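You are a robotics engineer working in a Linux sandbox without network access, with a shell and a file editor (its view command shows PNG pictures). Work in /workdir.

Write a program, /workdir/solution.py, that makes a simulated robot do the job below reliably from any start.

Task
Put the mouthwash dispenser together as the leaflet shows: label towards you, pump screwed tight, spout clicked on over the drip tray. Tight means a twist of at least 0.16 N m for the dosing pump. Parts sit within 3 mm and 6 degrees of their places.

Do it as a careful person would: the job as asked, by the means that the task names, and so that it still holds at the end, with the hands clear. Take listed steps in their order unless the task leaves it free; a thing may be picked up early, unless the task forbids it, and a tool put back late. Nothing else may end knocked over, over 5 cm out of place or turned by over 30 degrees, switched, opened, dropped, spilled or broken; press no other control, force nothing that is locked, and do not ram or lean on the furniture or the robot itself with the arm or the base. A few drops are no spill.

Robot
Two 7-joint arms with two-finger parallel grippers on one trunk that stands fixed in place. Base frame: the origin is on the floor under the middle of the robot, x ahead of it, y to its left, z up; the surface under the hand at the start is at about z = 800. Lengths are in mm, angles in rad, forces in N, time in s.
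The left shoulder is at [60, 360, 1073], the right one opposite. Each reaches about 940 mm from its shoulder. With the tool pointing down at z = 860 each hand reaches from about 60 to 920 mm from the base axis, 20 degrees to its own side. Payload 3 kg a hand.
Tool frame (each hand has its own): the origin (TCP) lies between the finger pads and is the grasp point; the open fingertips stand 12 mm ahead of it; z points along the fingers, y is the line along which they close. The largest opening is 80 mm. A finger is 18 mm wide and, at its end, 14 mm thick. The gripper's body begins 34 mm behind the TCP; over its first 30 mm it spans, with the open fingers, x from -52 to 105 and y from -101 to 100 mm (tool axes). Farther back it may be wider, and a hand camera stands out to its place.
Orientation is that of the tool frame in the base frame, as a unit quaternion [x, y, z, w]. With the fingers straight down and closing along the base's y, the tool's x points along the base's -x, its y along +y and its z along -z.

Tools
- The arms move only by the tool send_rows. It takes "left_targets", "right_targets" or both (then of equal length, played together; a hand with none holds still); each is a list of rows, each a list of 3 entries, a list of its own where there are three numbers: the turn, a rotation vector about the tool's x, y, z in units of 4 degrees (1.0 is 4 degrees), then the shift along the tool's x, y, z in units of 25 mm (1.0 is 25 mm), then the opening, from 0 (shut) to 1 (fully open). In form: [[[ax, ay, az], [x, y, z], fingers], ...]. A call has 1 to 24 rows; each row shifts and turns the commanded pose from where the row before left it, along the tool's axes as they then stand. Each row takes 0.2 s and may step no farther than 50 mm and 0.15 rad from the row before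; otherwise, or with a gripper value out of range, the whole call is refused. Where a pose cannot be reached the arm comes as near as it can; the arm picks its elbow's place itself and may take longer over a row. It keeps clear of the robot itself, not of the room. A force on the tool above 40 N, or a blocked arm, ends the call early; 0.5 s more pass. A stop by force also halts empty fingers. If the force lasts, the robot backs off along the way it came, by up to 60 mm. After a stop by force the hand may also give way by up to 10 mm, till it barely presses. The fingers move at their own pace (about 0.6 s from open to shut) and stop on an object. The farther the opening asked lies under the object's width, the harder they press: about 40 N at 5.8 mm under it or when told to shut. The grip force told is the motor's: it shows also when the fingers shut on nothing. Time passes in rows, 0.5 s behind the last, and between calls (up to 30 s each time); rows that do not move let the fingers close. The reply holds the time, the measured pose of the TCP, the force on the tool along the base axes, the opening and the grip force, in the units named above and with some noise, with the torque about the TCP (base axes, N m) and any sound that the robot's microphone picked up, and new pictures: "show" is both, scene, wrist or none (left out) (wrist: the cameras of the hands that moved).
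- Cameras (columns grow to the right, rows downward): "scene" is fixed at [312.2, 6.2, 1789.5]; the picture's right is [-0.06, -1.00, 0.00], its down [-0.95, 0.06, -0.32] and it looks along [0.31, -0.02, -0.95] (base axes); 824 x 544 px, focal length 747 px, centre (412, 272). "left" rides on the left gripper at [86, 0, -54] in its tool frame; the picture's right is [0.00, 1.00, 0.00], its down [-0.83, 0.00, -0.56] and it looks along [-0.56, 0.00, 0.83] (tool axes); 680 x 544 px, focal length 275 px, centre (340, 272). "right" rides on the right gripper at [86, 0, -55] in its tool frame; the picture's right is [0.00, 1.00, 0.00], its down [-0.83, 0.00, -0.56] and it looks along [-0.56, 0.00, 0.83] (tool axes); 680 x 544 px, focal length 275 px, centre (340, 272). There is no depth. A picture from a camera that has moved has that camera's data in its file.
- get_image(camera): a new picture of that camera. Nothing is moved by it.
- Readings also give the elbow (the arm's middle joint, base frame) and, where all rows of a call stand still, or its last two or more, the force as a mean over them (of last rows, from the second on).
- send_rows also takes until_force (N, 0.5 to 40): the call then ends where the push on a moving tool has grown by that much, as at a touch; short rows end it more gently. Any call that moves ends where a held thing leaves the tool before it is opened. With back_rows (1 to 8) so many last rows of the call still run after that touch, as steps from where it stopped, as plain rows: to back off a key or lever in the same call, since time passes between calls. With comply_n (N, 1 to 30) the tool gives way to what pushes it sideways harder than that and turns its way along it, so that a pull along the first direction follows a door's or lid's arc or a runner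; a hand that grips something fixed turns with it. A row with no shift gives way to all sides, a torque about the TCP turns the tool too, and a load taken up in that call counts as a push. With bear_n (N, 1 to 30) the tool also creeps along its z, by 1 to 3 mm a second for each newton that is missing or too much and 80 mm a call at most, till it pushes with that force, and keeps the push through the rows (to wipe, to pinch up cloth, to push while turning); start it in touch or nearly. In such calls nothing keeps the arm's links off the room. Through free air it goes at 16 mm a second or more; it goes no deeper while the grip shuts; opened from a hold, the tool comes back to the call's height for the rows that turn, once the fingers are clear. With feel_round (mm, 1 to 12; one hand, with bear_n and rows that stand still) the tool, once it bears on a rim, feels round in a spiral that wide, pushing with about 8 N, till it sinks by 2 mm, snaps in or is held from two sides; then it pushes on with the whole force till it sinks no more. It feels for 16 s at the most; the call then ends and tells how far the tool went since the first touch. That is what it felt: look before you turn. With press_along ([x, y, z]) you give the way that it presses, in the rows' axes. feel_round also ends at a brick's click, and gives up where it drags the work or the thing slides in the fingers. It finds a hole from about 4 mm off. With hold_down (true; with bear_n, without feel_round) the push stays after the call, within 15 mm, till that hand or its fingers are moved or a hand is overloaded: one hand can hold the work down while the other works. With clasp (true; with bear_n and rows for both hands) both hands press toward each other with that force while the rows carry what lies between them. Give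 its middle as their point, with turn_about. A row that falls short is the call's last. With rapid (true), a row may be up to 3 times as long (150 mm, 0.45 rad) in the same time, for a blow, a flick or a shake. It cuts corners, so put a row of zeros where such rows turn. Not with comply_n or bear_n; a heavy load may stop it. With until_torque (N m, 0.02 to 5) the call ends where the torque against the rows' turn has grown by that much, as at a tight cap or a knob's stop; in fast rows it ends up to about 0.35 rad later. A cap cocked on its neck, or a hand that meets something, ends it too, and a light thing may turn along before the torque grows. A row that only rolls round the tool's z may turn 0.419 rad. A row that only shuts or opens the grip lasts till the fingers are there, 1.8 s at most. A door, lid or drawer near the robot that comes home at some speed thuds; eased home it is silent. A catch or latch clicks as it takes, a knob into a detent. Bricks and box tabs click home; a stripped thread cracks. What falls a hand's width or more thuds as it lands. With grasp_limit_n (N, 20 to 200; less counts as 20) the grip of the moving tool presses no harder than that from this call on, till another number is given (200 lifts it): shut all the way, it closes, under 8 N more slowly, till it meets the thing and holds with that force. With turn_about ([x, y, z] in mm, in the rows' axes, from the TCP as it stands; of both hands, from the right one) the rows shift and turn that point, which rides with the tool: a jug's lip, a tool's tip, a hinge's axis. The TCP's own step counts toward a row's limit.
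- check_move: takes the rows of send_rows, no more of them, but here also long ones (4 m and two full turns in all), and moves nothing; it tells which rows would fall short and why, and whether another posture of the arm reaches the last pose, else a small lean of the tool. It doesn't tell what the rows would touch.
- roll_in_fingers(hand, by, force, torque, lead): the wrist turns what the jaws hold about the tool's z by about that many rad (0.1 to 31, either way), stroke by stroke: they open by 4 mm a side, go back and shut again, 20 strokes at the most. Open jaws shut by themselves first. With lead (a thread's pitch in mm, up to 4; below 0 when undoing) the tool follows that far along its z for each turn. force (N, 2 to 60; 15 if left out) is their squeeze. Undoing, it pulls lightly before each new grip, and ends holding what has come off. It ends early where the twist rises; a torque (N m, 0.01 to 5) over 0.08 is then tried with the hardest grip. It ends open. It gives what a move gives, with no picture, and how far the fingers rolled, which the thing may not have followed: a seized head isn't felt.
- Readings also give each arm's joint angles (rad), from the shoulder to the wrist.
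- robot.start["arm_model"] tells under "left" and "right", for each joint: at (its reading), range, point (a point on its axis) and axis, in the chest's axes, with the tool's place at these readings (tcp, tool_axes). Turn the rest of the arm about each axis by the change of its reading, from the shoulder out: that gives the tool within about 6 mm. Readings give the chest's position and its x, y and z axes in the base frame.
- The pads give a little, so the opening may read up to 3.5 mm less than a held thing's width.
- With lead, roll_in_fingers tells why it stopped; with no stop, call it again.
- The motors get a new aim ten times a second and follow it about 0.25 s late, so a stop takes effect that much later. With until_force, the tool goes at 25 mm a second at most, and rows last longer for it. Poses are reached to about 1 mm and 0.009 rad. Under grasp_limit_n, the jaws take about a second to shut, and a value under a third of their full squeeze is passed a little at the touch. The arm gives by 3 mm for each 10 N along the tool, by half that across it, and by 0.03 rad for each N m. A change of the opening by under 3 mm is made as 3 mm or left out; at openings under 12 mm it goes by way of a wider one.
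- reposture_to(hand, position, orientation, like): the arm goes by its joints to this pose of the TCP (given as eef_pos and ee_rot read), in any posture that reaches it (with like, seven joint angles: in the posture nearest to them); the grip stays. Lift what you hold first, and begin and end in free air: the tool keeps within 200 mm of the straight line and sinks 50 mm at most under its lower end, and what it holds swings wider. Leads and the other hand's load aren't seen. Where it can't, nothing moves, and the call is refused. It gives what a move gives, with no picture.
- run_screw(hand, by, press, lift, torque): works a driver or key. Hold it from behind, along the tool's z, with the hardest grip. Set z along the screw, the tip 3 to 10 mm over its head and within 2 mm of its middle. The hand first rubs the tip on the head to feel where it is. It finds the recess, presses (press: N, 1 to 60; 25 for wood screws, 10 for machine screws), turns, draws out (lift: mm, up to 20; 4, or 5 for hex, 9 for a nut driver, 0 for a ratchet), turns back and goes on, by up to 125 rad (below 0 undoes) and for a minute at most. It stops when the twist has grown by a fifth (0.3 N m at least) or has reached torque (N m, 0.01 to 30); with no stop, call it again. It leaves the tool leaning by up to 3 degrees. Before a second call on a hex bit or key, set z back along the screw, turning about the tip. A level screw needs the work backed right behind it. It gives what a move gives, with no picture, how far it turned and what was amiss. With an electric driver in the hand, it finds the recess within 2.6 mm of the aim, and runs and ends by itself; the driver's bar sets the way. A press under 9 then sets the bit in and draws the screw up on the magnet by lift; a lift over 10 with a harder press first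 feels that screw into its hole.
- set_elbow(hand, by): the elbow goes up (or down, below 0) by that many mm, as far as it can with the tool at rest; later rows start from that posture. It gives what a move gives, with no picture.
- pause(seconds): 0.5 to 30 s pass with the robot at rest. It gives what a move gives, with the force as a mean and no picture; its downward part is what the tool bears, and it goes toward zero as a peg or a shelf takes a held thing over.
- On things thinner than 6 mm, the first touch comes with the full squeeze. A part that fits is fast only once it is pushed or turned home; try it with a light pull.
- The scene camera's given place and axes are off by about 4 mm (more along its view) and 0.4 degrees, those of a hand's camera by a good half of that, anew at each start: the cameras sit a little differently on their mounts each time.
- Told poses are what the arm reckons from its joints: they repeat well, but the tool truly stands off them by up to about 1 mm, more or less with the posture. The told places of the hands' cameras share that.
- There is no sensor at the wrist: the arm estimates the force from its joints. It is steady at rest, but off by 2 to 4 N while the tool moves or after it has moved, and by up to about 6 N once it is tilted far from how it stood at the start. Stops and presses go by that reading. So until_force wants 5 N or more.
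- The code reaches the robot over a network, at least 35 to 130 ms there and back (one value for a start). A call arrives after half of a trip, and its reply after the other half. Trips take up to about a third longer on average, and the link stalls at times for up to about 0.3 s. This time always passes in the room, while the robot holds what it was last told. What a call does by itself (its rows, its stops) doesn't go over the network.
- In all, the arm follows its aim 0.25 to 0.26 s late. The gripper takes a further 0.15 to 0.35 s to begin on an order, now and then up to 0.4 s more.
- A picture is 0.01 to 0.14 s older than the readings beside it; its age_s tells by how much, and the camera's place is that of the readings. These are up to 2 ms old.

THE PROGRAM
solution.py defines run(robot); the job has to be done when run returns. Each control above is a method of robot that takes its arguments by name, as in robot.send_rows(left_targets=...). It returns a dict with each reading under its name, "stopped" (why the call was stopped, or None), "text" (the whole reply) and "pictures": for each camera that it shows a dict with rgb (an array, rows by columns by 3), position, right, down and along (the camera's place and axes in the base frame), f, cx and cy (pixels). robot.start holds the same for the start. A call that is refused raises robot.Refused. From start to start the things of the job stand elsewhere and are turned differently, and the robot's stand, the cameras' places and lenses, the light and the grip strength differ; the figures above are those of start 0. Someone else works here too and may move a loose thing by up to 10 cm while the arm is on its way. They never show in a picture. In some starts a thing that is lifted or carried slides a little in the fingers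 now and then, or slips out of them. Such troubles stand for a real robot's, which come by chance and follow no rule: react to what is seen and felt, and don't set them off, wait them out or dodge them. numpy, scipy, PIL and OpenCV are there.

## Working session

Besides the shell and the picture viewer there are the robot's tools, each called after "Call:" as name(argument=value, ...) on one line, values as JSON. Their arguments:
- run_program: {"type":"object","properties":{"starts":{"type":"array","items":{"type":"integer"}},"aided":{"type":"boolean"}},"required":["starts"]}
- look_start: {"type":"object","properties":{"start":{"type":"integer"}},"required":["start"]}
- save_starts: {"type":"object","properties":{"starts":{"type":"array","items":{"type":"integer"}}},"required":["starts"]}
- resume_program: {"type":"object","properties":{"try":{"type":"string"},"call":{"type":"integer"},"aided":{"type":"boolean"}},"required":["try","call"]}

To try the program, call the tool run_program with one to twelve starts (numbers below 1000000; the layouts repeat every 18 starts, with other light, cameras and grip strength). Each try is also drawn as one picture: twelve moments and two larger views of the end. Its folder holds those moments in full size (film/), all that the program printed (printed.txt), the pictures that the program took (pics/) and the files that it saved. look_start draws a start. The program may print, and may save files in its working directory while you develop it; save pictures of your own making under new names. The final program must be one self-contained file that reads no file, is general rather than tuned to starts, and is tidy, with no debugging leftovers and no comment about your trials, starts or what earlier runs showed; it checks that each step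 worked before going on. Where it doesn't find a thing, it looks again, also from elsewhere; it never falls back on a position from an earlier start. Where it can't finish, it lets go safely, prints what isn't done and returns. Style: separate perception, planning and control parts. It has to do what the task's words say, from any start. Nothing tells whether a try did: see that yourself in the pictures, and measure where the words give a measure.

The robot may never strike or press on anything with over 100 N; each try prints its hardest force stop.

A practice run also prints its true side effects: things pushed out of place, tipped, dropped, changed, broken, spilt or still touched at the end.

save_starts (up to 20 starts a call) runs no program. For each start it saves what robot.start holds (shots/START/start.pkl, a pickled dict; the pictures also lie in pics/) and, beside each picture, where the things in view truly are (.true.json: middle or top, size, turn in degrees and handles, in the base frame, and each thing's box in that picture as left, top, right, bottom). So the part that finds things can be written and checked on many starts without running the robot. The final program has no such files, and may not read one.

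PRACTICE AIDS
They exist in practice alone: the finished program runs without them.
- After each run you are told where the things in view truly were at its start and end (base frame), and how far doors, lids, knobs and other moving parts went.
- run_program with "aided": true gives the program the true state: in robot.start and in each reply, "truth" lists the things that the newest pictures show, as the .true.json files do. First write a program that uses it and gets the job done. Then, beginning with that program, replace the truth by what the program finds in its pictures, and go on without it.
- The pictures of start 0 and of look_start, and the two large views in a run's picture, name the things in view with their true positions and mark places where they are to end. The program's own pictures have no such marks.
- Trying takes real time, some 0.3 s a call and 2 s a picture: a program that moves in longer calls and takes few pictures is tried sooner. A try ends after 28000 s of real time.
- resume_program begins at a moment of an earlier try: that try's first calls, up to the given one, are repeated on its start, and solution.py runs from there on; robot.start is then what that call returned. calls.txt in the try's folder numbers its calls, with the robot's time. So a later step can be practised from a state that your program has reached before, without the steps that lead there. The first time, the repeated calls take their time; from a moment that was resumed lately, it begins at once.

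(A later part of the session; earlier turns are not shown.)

View /workdir/v/leaf.png

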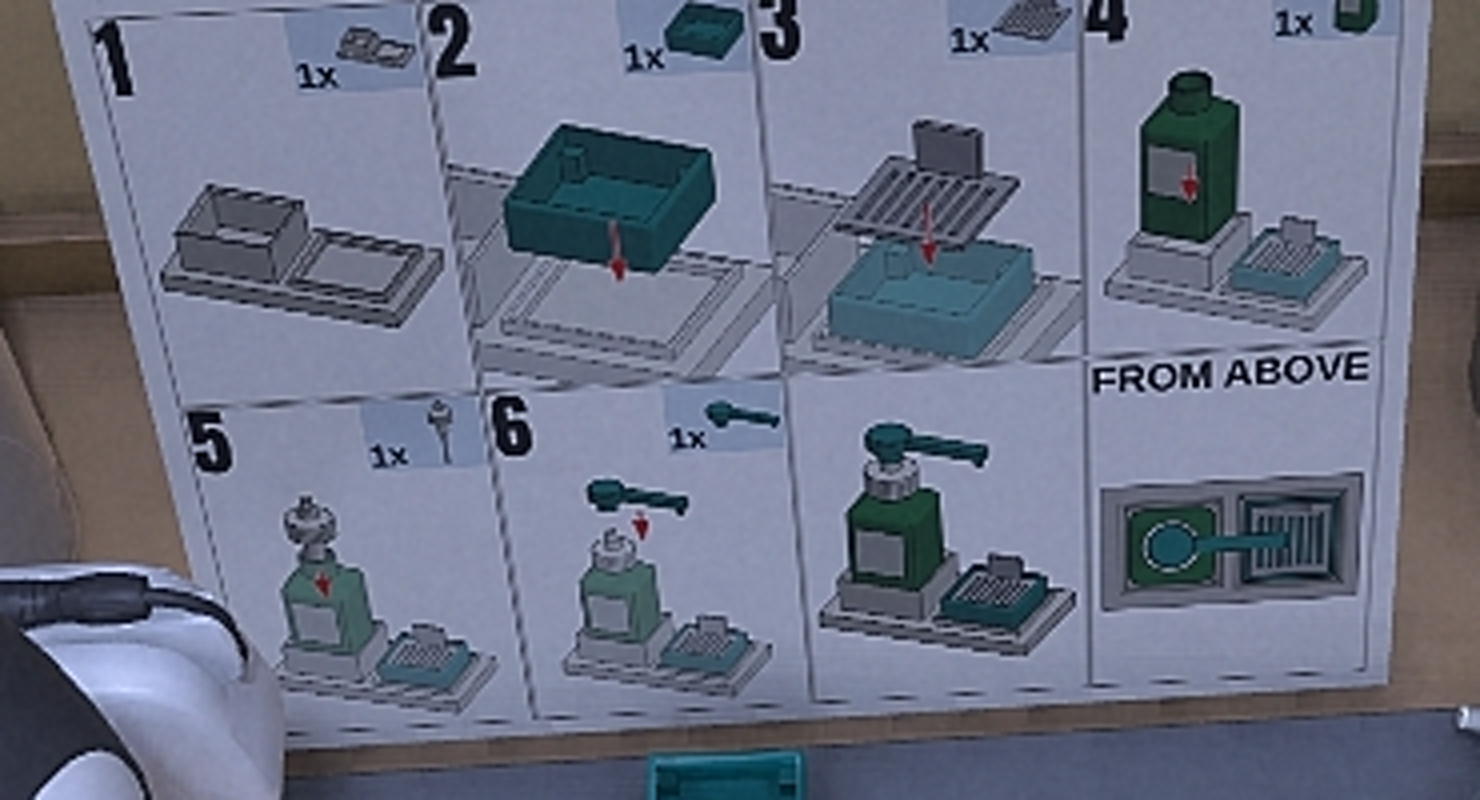

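View /workdir/v/m0.png

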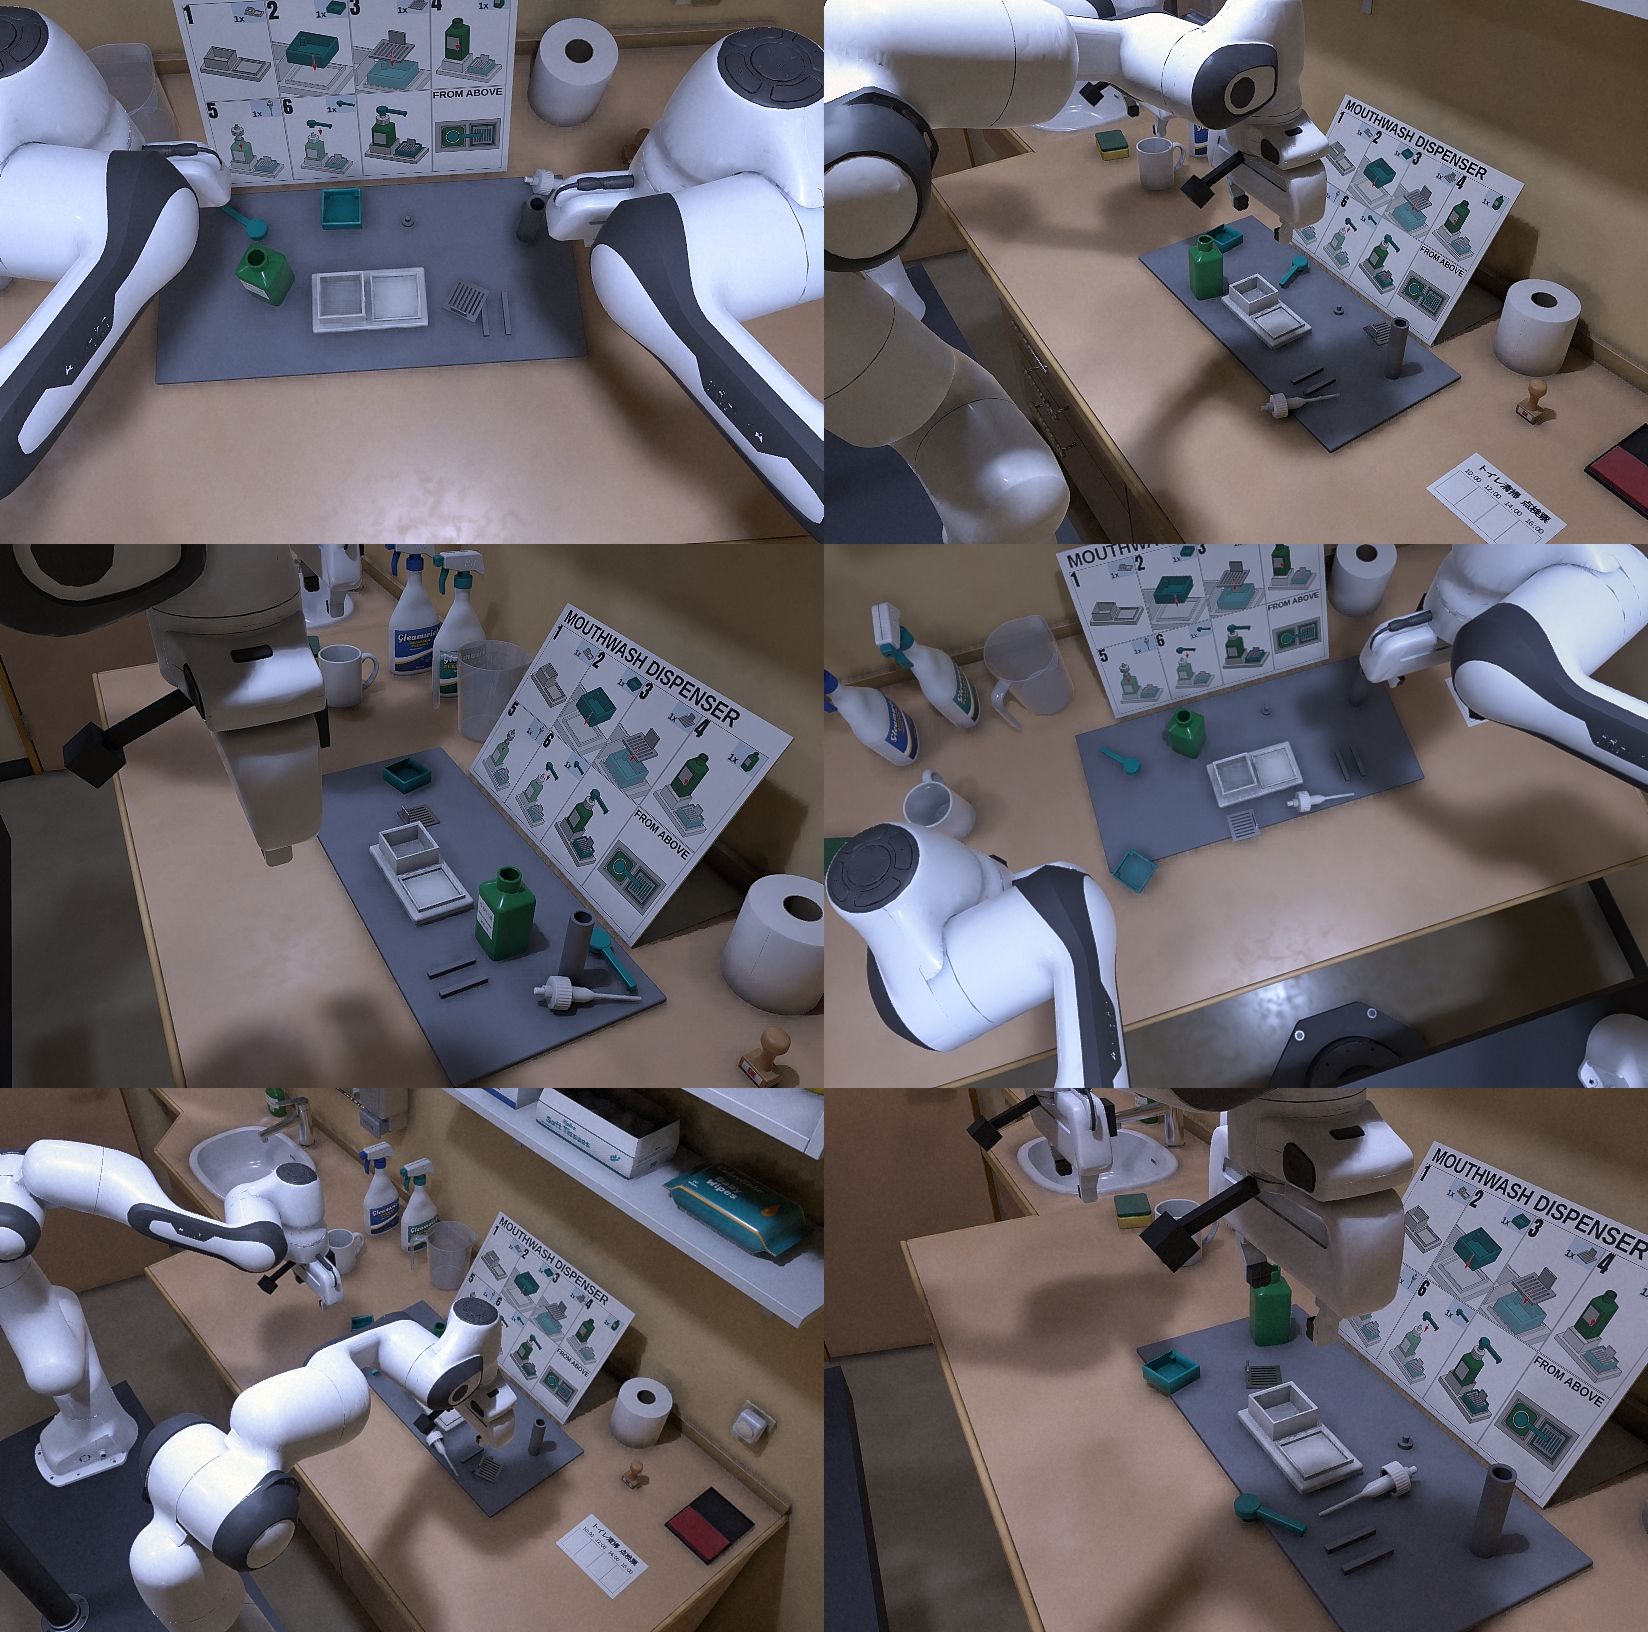

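View /workdir/v/m1.png

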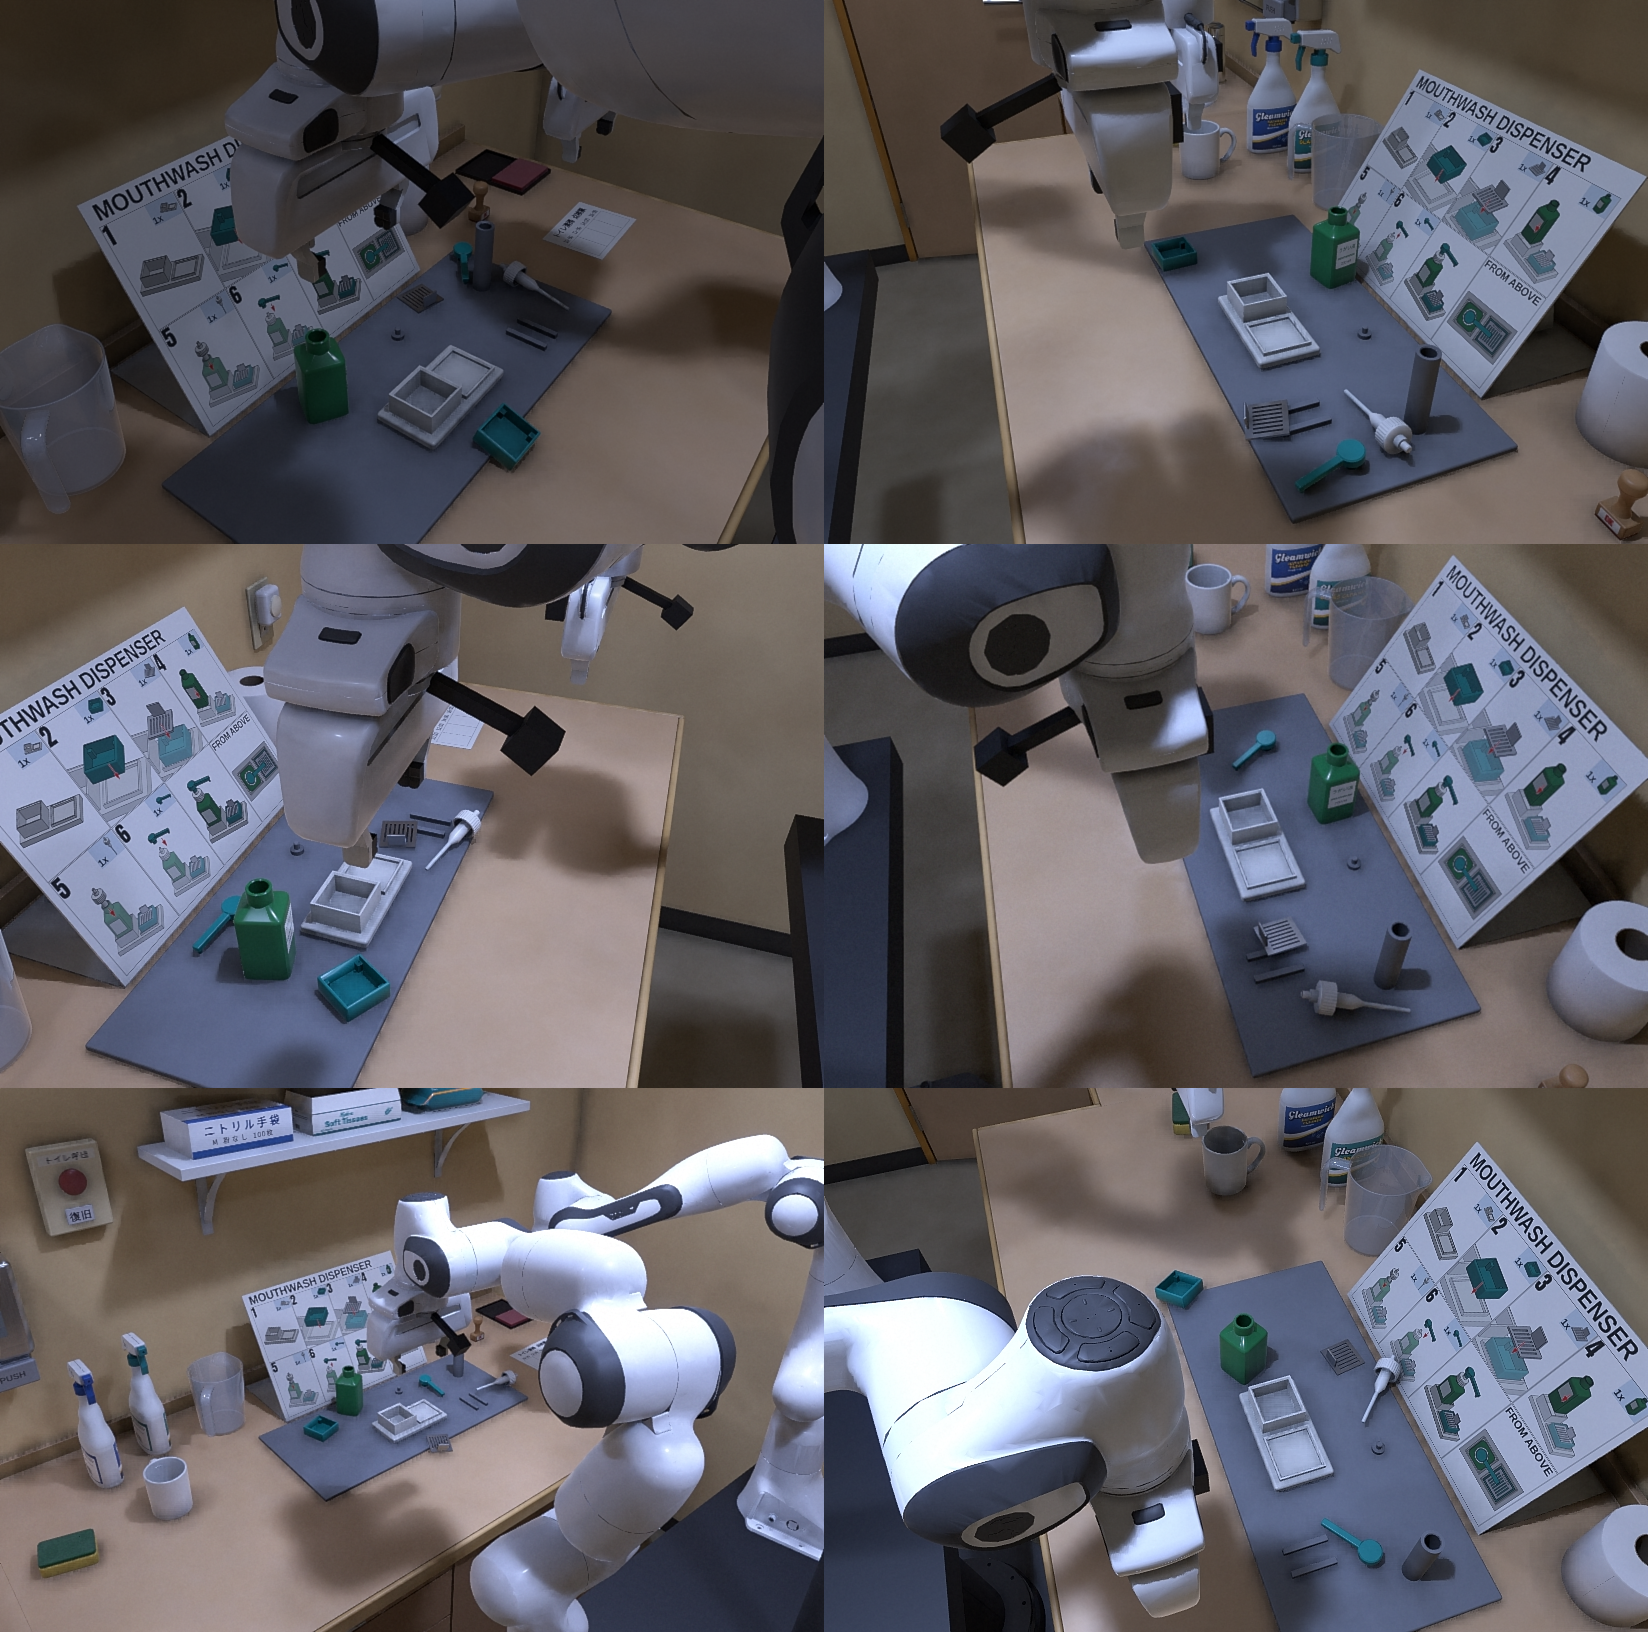

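View /workdir/v/m2.png

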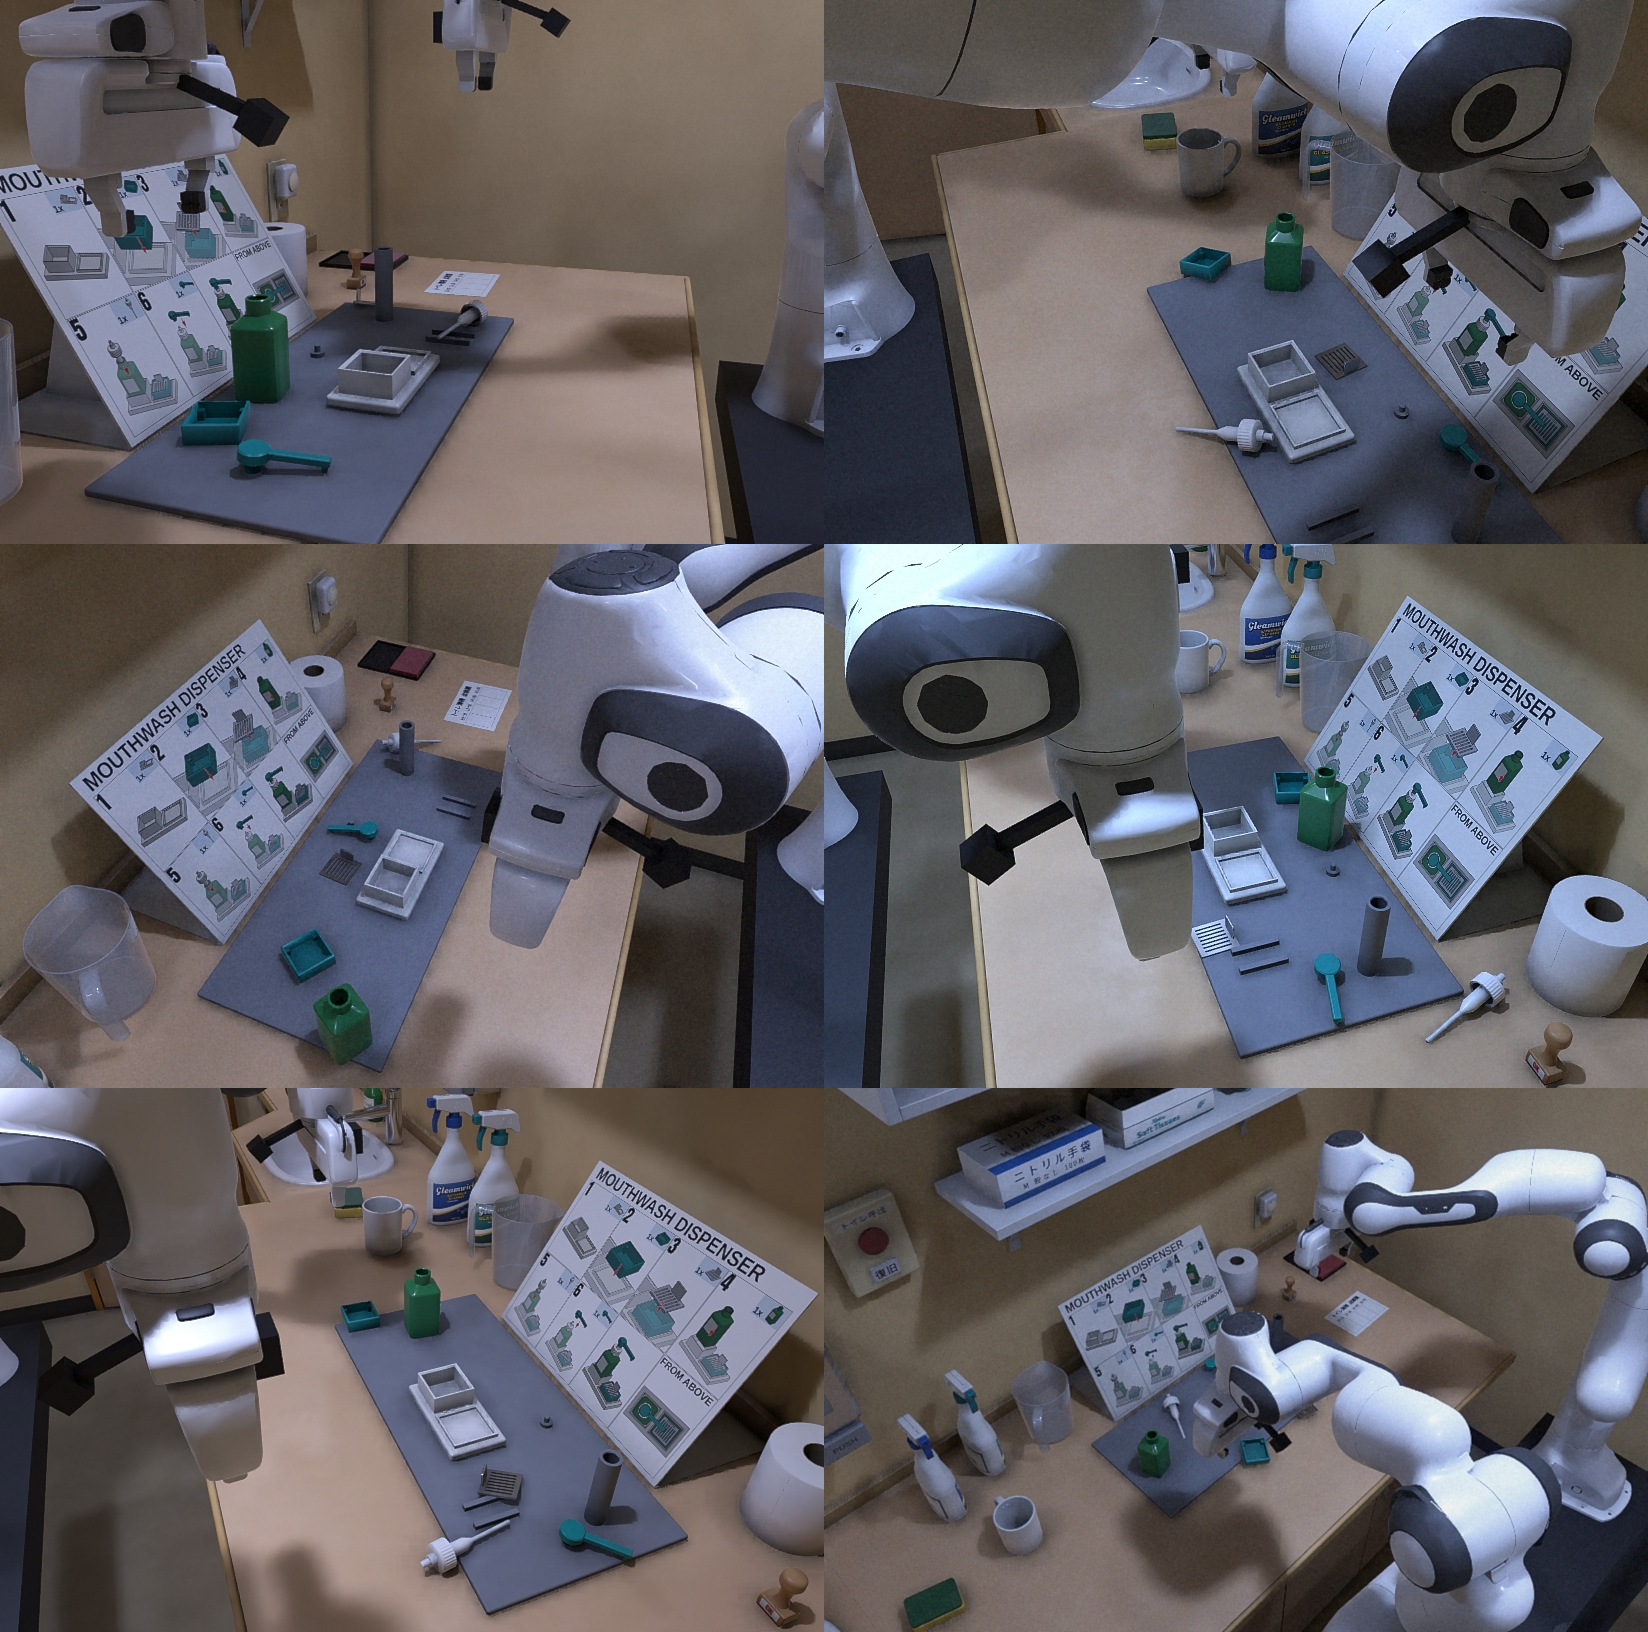

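Call:
look_start(start=2)

```text
clock: 0.0
left_eef_pos: [662.9, 212.6, 1129.5]
left_ee_rot: [0.0, 1.0, 0.0, 0.0]
left_ft_force: [0.0, 0.0, 0.0]
left_moment: [0.0, 0.0, 0.0]
left_gripper_width: 80.0
left_grip_force: 0.1
left_joint angles: [0.173, 0.192, 0.073, 1.672, -0.014, 1.279, 0.25]
left_elbow: [198.2, 329.9, 1368.0]
right_eef_pos: [467.7, -228.5, 1152.6]
right_ee_rot: [-0.001, 1.0, 0.002, -0.001]
right_ft_force: [0.0, 0.0, 0.0]
right_moment: [0.0, 0.0, 0.0]
right_gripper_width: 80.0
right_grip_force: 0.1
right_joint angles: [0.18, -0.414, 0.113, 2.285, 0.052, 1.271, 0.267]
right_elbow: [7.0, -360.1, 1395.1]
chest position: [0.1, 0.1, 1073.1]
chest axes: [[1.0, 0.0, 0.0], [0.0, 1.0, 0.0], [0.0, 0.0, 1.0]]
pictures: runs/002_start2/pics/000_scene.png, runs/002_start2/pics/000_right.png, runs/002_start2/pics/000_left.png
```

View /workdir/runs/002_start2/pics/000_scene.png

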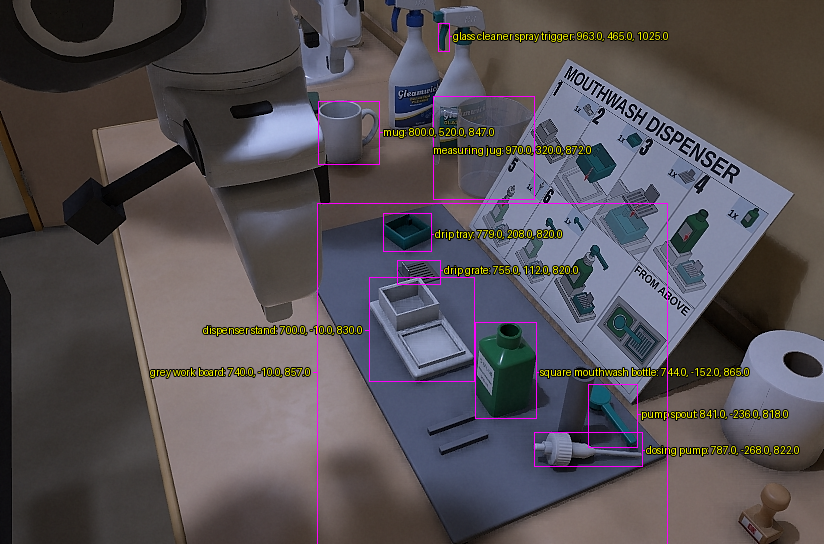

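View /workdir/runs/002_start2/pics/000_left.png

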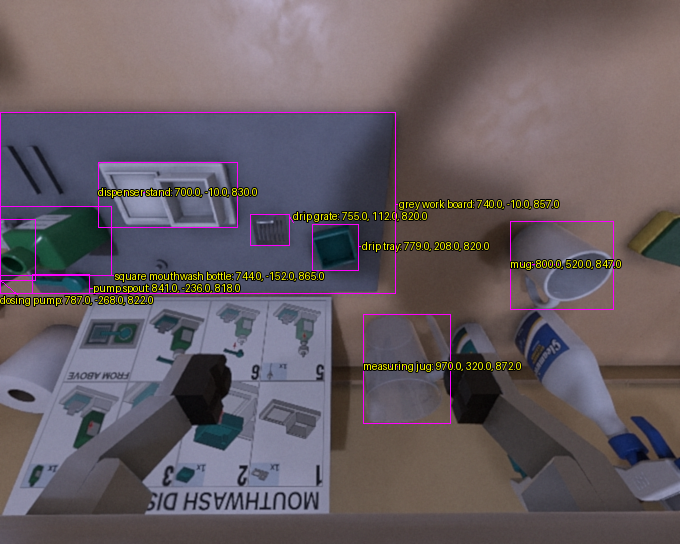

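```bash
cd /workdir; mkdir -p dev; cat > dev/base0.py <<'E'
import numpy as np, pickle, time
from scipy.spatial.transform import Rotation as Rot
DOWN=np.array([[-1.,0,0],[0,1,0],[0,0,-1]])
def Rz(a): return Rot.from_rotvec([0,0,a]).as_matrix()
def Ry(a): return Rot.from_rotvec([0,a,0]).as_matrix()
def Rx(a): return Rot.from_rotvec([a,0,0]).as_matrix()
rad=np.radians
class Bot:
    def __init__(s,robot):
        s.r=robot; s.st=dict(robot.start); s.grip={'left':1.,'right':1.}; s.log=[]; s.truth={}
        s.upd(robot.start)
    def upd(s,rep,tag=''):
        s.st.update(rep); s.last=rep
        for t in rep.get('truth') or []:
            if isinstance(t,dict): s.truth[t['name']]=t
        if rep.get('pictures'):
            for c,p in rep['pictures'].items():
                s.log.append(dict(tag=tag,cam=c,pic=p,st={k:v for k,v in s.st.items() if k not in('pictures','text','arm_model')}))
        return rep
    def pose(s,h):
        return np.array(s.st[h+'_eef_pos'],float), Rot.from_quat(s.st[h+'_ee_rot']).as_matrix()
    def rows(s,h,way,grip=None,step=40,astep=0.14,n0=1):
        p,R=s.pose(h); out=[]
        g=s.grip[h] if grip is None else grip
        for p1,R1 in way:
            p1=np.array(p1,float)
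            rv=Rot.from_matrix(R.T@R1).as_rotvec()
            n=int(max(n0,np.ceil(np.linalg.norm(p1-p)/step),np.ceil(np.linalg.norm(rv)/astep)))
            for i in range(n):
                Ri=R@Rot.from_rotvec(rv*i/n).as_matrix()
                out.append([(rv/n/rad(4)).tolist(),(Ri.T@(p1-p)/n/25).tolist(),g])
            p,R=p1,R1
        return out
    def move(s,h,way,grip=None,step=40,astep=.14,hold=1,**kw):
        rows=s.rows(h,way,grip,step,astep)
        if grip is not None: s.grip[h]=grip
        rows+=[[[0,0,0],[0,0,0],s.grip[h]]]*hold
        for i in range(0,len(rows),24):
            rep=s.upd(s.r.send_rows(**{h+'_targets':rows[i:i+24]},**kw))
            if rep['stopped']: print('STOPPED',rep['stopped']); break
        p,R=s.pose(h)
        print('move',h,np.round(way[-1][0],1),'err',np.round(p-way[-1][0],1),np.round(np.degrees(Rot.from_matrix(R@way[-1][1].T).as_rotvec()),2),'F',s.st[h+'_ft_force'],'w',s.st[h+'_gripper_width'],'q',s.st[h+'_joint angles'])
        return rep
    def still(s,h,g=None,n=1,**kw):
        if g is not None: s.grip[h]=g
        return s.upd(s.r.send_rows(**{h+'_targets':[[[0,0,0],[0,0,0],s.grip[h]]]*n},**kw))
    def snap(s,c,tag=''):
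        return s.upd(s.r.get_image(camera=c),tag)
    def save(s,name='log.pkl'):
        pickle.dump(s.log,open(name,'wb'))
E
cat > dev/e1.py <<'E'
def run(robot):
    b=Bot(robot)
    print([k for k in dir(robot) if not k.startswith('_')])
    print(robot.start.get('truth'))
    import os; print(os.getcwd())
    T=b.truth
    rep=b.move('left',[([500,200,1050],DOWN)]); print(rep['text']); print(rep.keys())
    rep=b.still('left',n=3); print(rep['text'])
    rep=b.snap('left'); print(rep['text']); print(rep.keys()); print({k:v for k,v in rep['pictures']['left'].items() if k!='rgb'})
    rep=robot.check_move(left_targets=b.rows('left',[([841,21,900],DOWN)],step=4000,astep=5)); print(rep)
    rep=robot.check_move(left_targets=b.rows('left',[([600,100,900],Rz(3)@DOWN),([600,100,850],Rz(3)@DOWN)],step=4000,astep=5)); print(rep)
    rep=robot.check_move(left_targets=b.rows('left',[([600,100,900],Rz(1)@DOWN),([600,100,850],Rz(1)@DOWN)],step=4000,astep=5)); print(rep)
    def look(h,c,yaw,dz,back,tag):
        R=Rz(rad(yaw))@DOWN
        p=np.array(c,float)+[0,0,dz]+Rz(rad(yaw))@[back,0,0]
        b.move(h,[(p,R)],hold=2); b.snap(h,tag)
    # tray
    for yaw in (0,-50,-100,40):
        look('left',[571,136,820],yaw,45,25,'tray')
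    look('left',[571,136,820],0,60,86,'tray')
    b.move('left',[([600,100,1000],DOWN)])
    for yaw in (0,-60,30):
        look('left',[681,79,820],yaw,125 if yaw==-60 else 125,30,'grate')
    b.move('left',[([650,165,1000],DOWN)])
    look('left',[739,165,870],0,80,-20,'bottle')
    look('left',[739,165,870],-60,80,10,'bottle')
    look('left',[739,165,870],50,80,10,'bottle')
    b.move('left',[([500,300,1100],DOWN)])
    b.move('right',[([550,-100,1000],DOWN)])
    for yaw in (0,60,110,-30):
        look('right',[650,-60,830],yaw,65,20,'stand')
    look('right',[650,-60,830],0,100,86,'stand')
    for yaw in (0,60,120,-30):
        look('right',[561,-151,815],yaw,55,25,'spout')
    b.move('right',[([600,-150,960],DOWN)])
    for yaw in (0,70,110):
        look('right',[671,-174,820],yaw,75,20,'pump')
    look('right',[671,-174,820],90,100,86,'pump')
    b.move('right',[([500,-300,1100],DOWN)])
    b.snap('scene')
    b.save()
E
cat dev/base0.py dev/e1.py > solution.py
```

```text
(no output)
```

Call:
run_program(starts=[5], aided=true)

```text
start 5: the program ran to its end; ended at 77 s after 61 calls; force stops 0; side effects: none; picture: runs/003_start5/film.png
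truly, at the start (base frame, mm): drip tray middle [571.0, 136.0, 820.0], turned 108.0 degrees; drip grate middle [681.0, 79.0, 820.0], turned 65.0 degrees; square mouthwash bottle middle [739.0, 165.0, 865.0], turned 75.0 degrees; dosing pump middle [671.0, -174.0, 822.0], turned 177.0 degrees; pump spout middle [561.0, -151.0, 812.0], turned -60.0 degrees; dispenser stand middle [650.0, -60.0, 830.0], turned -90.0 degrees; grey work board middle [690.0, -60.0, 857.0], turned -90.0 degrees; mug middle [750.0, 470.0, 847.0], turned 0.0 degrees
truly, at the end (base frame, mm): drip tray middle [571.0, 136.0, 820.0], turned 108.0 degrees; drip grate middle [681.0, 79.0, 820.0], turned 65.0 degrees; square mouthwash bottle middle [739.0, 165.0, 865.0], turned 75.0 degrees; dosing pump middle [671.0, -174.0, 822.0], turned 177.0 degrees; pump spout middle [561.0, -151.0, 812.0], turned -60.0 degrees; mug middle [750.0, 470.0, 847.0], turned 0.0 degrees; dispenser stand middle [650.0, -60.0, 830.0], turned -90.0 degrees; grey work board middle [690.0, -60.0, 857.0], turned -90.0 degrees; cleaning check card middle [680.0, -540.0, 800.0], turned -88.0 degrees
[ 0.23 -0.34  0.  ] F [0.2, -0.2, -1.2] w 80.0 q [0.168, -0.337, -0.026, 2.358, -0.014, 1.117, 0.148]
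move right [ 550 -100 1000] err [0.1 0.4 0. ] [0. 0. 0.] F [-0.8, -0.8, -0.4] w 80.0 q [0.267, 0.105, 0.225, 2.135, -0.03, 0.906, 0.51]
move right [670. -60. 895.] err [ 0.5 -0.1  0. ] [0. 0. 0.] F [-1.7, -3.4, -1.4] w 80.0 q [0.304, 0.606, 0.176, 1.676, -0.133, 0.871, 0.534]
move right [660.  -42.7 895. ] err [-0.1 -0.   0.4] [-0.16  0.04  0.  ] F [0.4, -1.8, -0.2] w 80.0 q [0.178, 0.628, 0.361, 1.676, -0.272, 0.89, -0.4]
move right [643.2 -41.2 895. ] err [ 0.2 -0.2 -1. ] [ 0.41 -0.01 -0.05] F [-1.1, -0.9, -1.9] w 80.0 q [0.042, 0.627, 0.522, 1.742, -0.38, 0.873, -1.19]
move right [667.3 -70.  895. ] err [-0.4  0.5  1.4] [0.   0.   0.34] F [-0.4, -1.0, -0.1] w 80.0 q [0.387, 0.576, 0.068, 1.712, -0.049, 0.855, 0.995]
move right [736. -60. 930.] err [-0.4 -0.8 -0.3] [-0.34  0.23 -0.46] F [-1.1, -0.7, -1.0] w 80.0 q [0.314, 0.752, 0.145, 1.323, -0.115, 1.079, 0.483]
move right [ 586. -151.  870.] err [ 0.7 -0.2 -0.6] [ 0.   -0.46  0.11] F [-1.9, -0.9, 0.2] w 80.0 q [0.227, 0.36, 0.15, 2.166, -0.096, 0.616, 0.443]
move right [ 573.5 -129.3  870. ] err [0.7 0.  0.3] [0.   0.   0.26] F [-0.8, -1.4, -0.4] w 80.0 q [0.086, 0.368, 0.333, 2.169, -0.201, 0.632, -0.49]
move right [ 548.5 -129.3  870. ] err [-0.3 -0.5  0.5] [ 0.17  0.3  -0.16] F [-2.2, 0.2, -0.3] w 80.0 q [-0.129, 0.351, 0.555, 2.248, -0.309, 0.62, -1.44]
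move right [ 582.7 -163.5  870. ] err [-0.1  0.8 -0.1] [ 0.22 -0.06 -0.02] F [0.7, -0.3, -1.1] w 80.0 q [0.264, 0.339, 0.094, 2.194, -0.051, 0.609, 0.918]
move right [ 600 -150  960] err [0.1 0.2 0.5] [-0.23 -0.23 -0.11] F [-0.3, -1.5, -0.8] w 80.0 q [0.201, 0.227, 0.176, 2.079, -0.059, 0.838, 0.414]
move right [ 691. -174.  895.] err [-0.2 -0.1 -0.4] [-0.11  0.23  0.  ] F [-1.8, -1.9, -0.1] w 80.0 q [0.169, 0.541, 0.131, 1.778, -0.093, 0.831, 0.344]
move right [ 677.8 -155.2  895. ] err [-0.1  0.4 -0.3] [-0.09 -0.07 -0.11] F [-3.7, -2.0, -1.4] w 80.0 q [0.007, 0.546, 0.347, 1.81, -0.246, 0.826, -0.745]
move right [ 664.2 -155.2  895. ] err [-0.1 -0.3  0.4] [ 0.25 -0.04  0.36] F [-1.0, -0.2, -1.6] w 80.0 q [-0.113, 0.536, 0.478, 1.866, -0.323, 0.815, -1.398]
move right [671. -88. 920.] err [ 0.5  0.6 -0.2] [0.08 0.24 0.  ] F [-0.9, -2.1, 0.6] w 80.0 q [0.049, 0.576, 0.428, 1.71, -0.283, 0.92, -0.981]
move right [ 500 -300 1100] err [-1.1 -0.1 -0.1] [ 0.11 -0.11  0.  ] F [-1.1, -0.4, -1.3] w 80.0 q [-0.199, -0.356, 0.307, 2.356, 0.119, 1.127, 0.04]
```

Call:
save_starts(starts=[18,19,20,21,22,23,24,25,26,27,28,29,30,31,32,33,34,35])

```text
shots/18: start.pkl, pics/000_scene.true.json, pics/000_right.true.json, pics/000_left.true.json
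shots/19: start.pkl, pics/000_scene.true.json, pics/000_right.true.json, pics/000_left.true.json
shots/20: start.pkl, pics/000_scene.true.json, pics/000_right.true.json, pics/000_left.true.json
shots/21: start.pkl, pics/000_scene.true.json, pics/000_right.true.json, pics/000_left.true.json
shots/22: start.pkl, pics/000_scene.true.json, pics/000_right.true.json, pics/000_left.true.json
shots/23: start.pkl, pics/000_scene.true.json, pics/000_right.true.json, pics/000_left.true.json
shots/24: start.pkl, pics/000_scene.true.json, pics/000_right.true.json, pics/000_left.true.json
shots/25: start.pkl, pics/000_scene.true.json, pics/000_right.true.json, pics/000_left.true.json
shots/26: start.pkl, pics/000_scene.true.json, pics/000_right.true.json, pics/000_left.true.json
shots/27: start.pkl, pics/000_scene.true.json, pics/000_right.true.json, pics/000_left.true.json
shots/28: start.pkl, pics/000_scene.true.json, pics/000_right.true.json, pics/000_left.true.json
shots/29: start.pkl, pics/000_scene.true.json, pics/000_right.true.json, pics/000_left.true.json
shots/30: start.pkl, pics/000_scene.true.json, pics/000_right.true.json, pics/000_left.true.json
shots/31: start.pkl, pics/000_scene.true.json, pics/000_right.true.json, pics/000_left.true.json
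shots/32: start.pkl, pics/000_scene.true.json, pics/000_right.true.json, pics/000_left.true.json
shots/33: start.pkl, pics/000_scene.true.json, pics/000_right.true.json, pics/000_left.true.json
shots/34: start.pkl, pics/000_scene.true.json, pics/000_right.true.json, pics/000_left.true.json
shots/35: start.pkl, pics/000_scene.true.json, pics/000_right.true.json, pics/000_left.true.json
```

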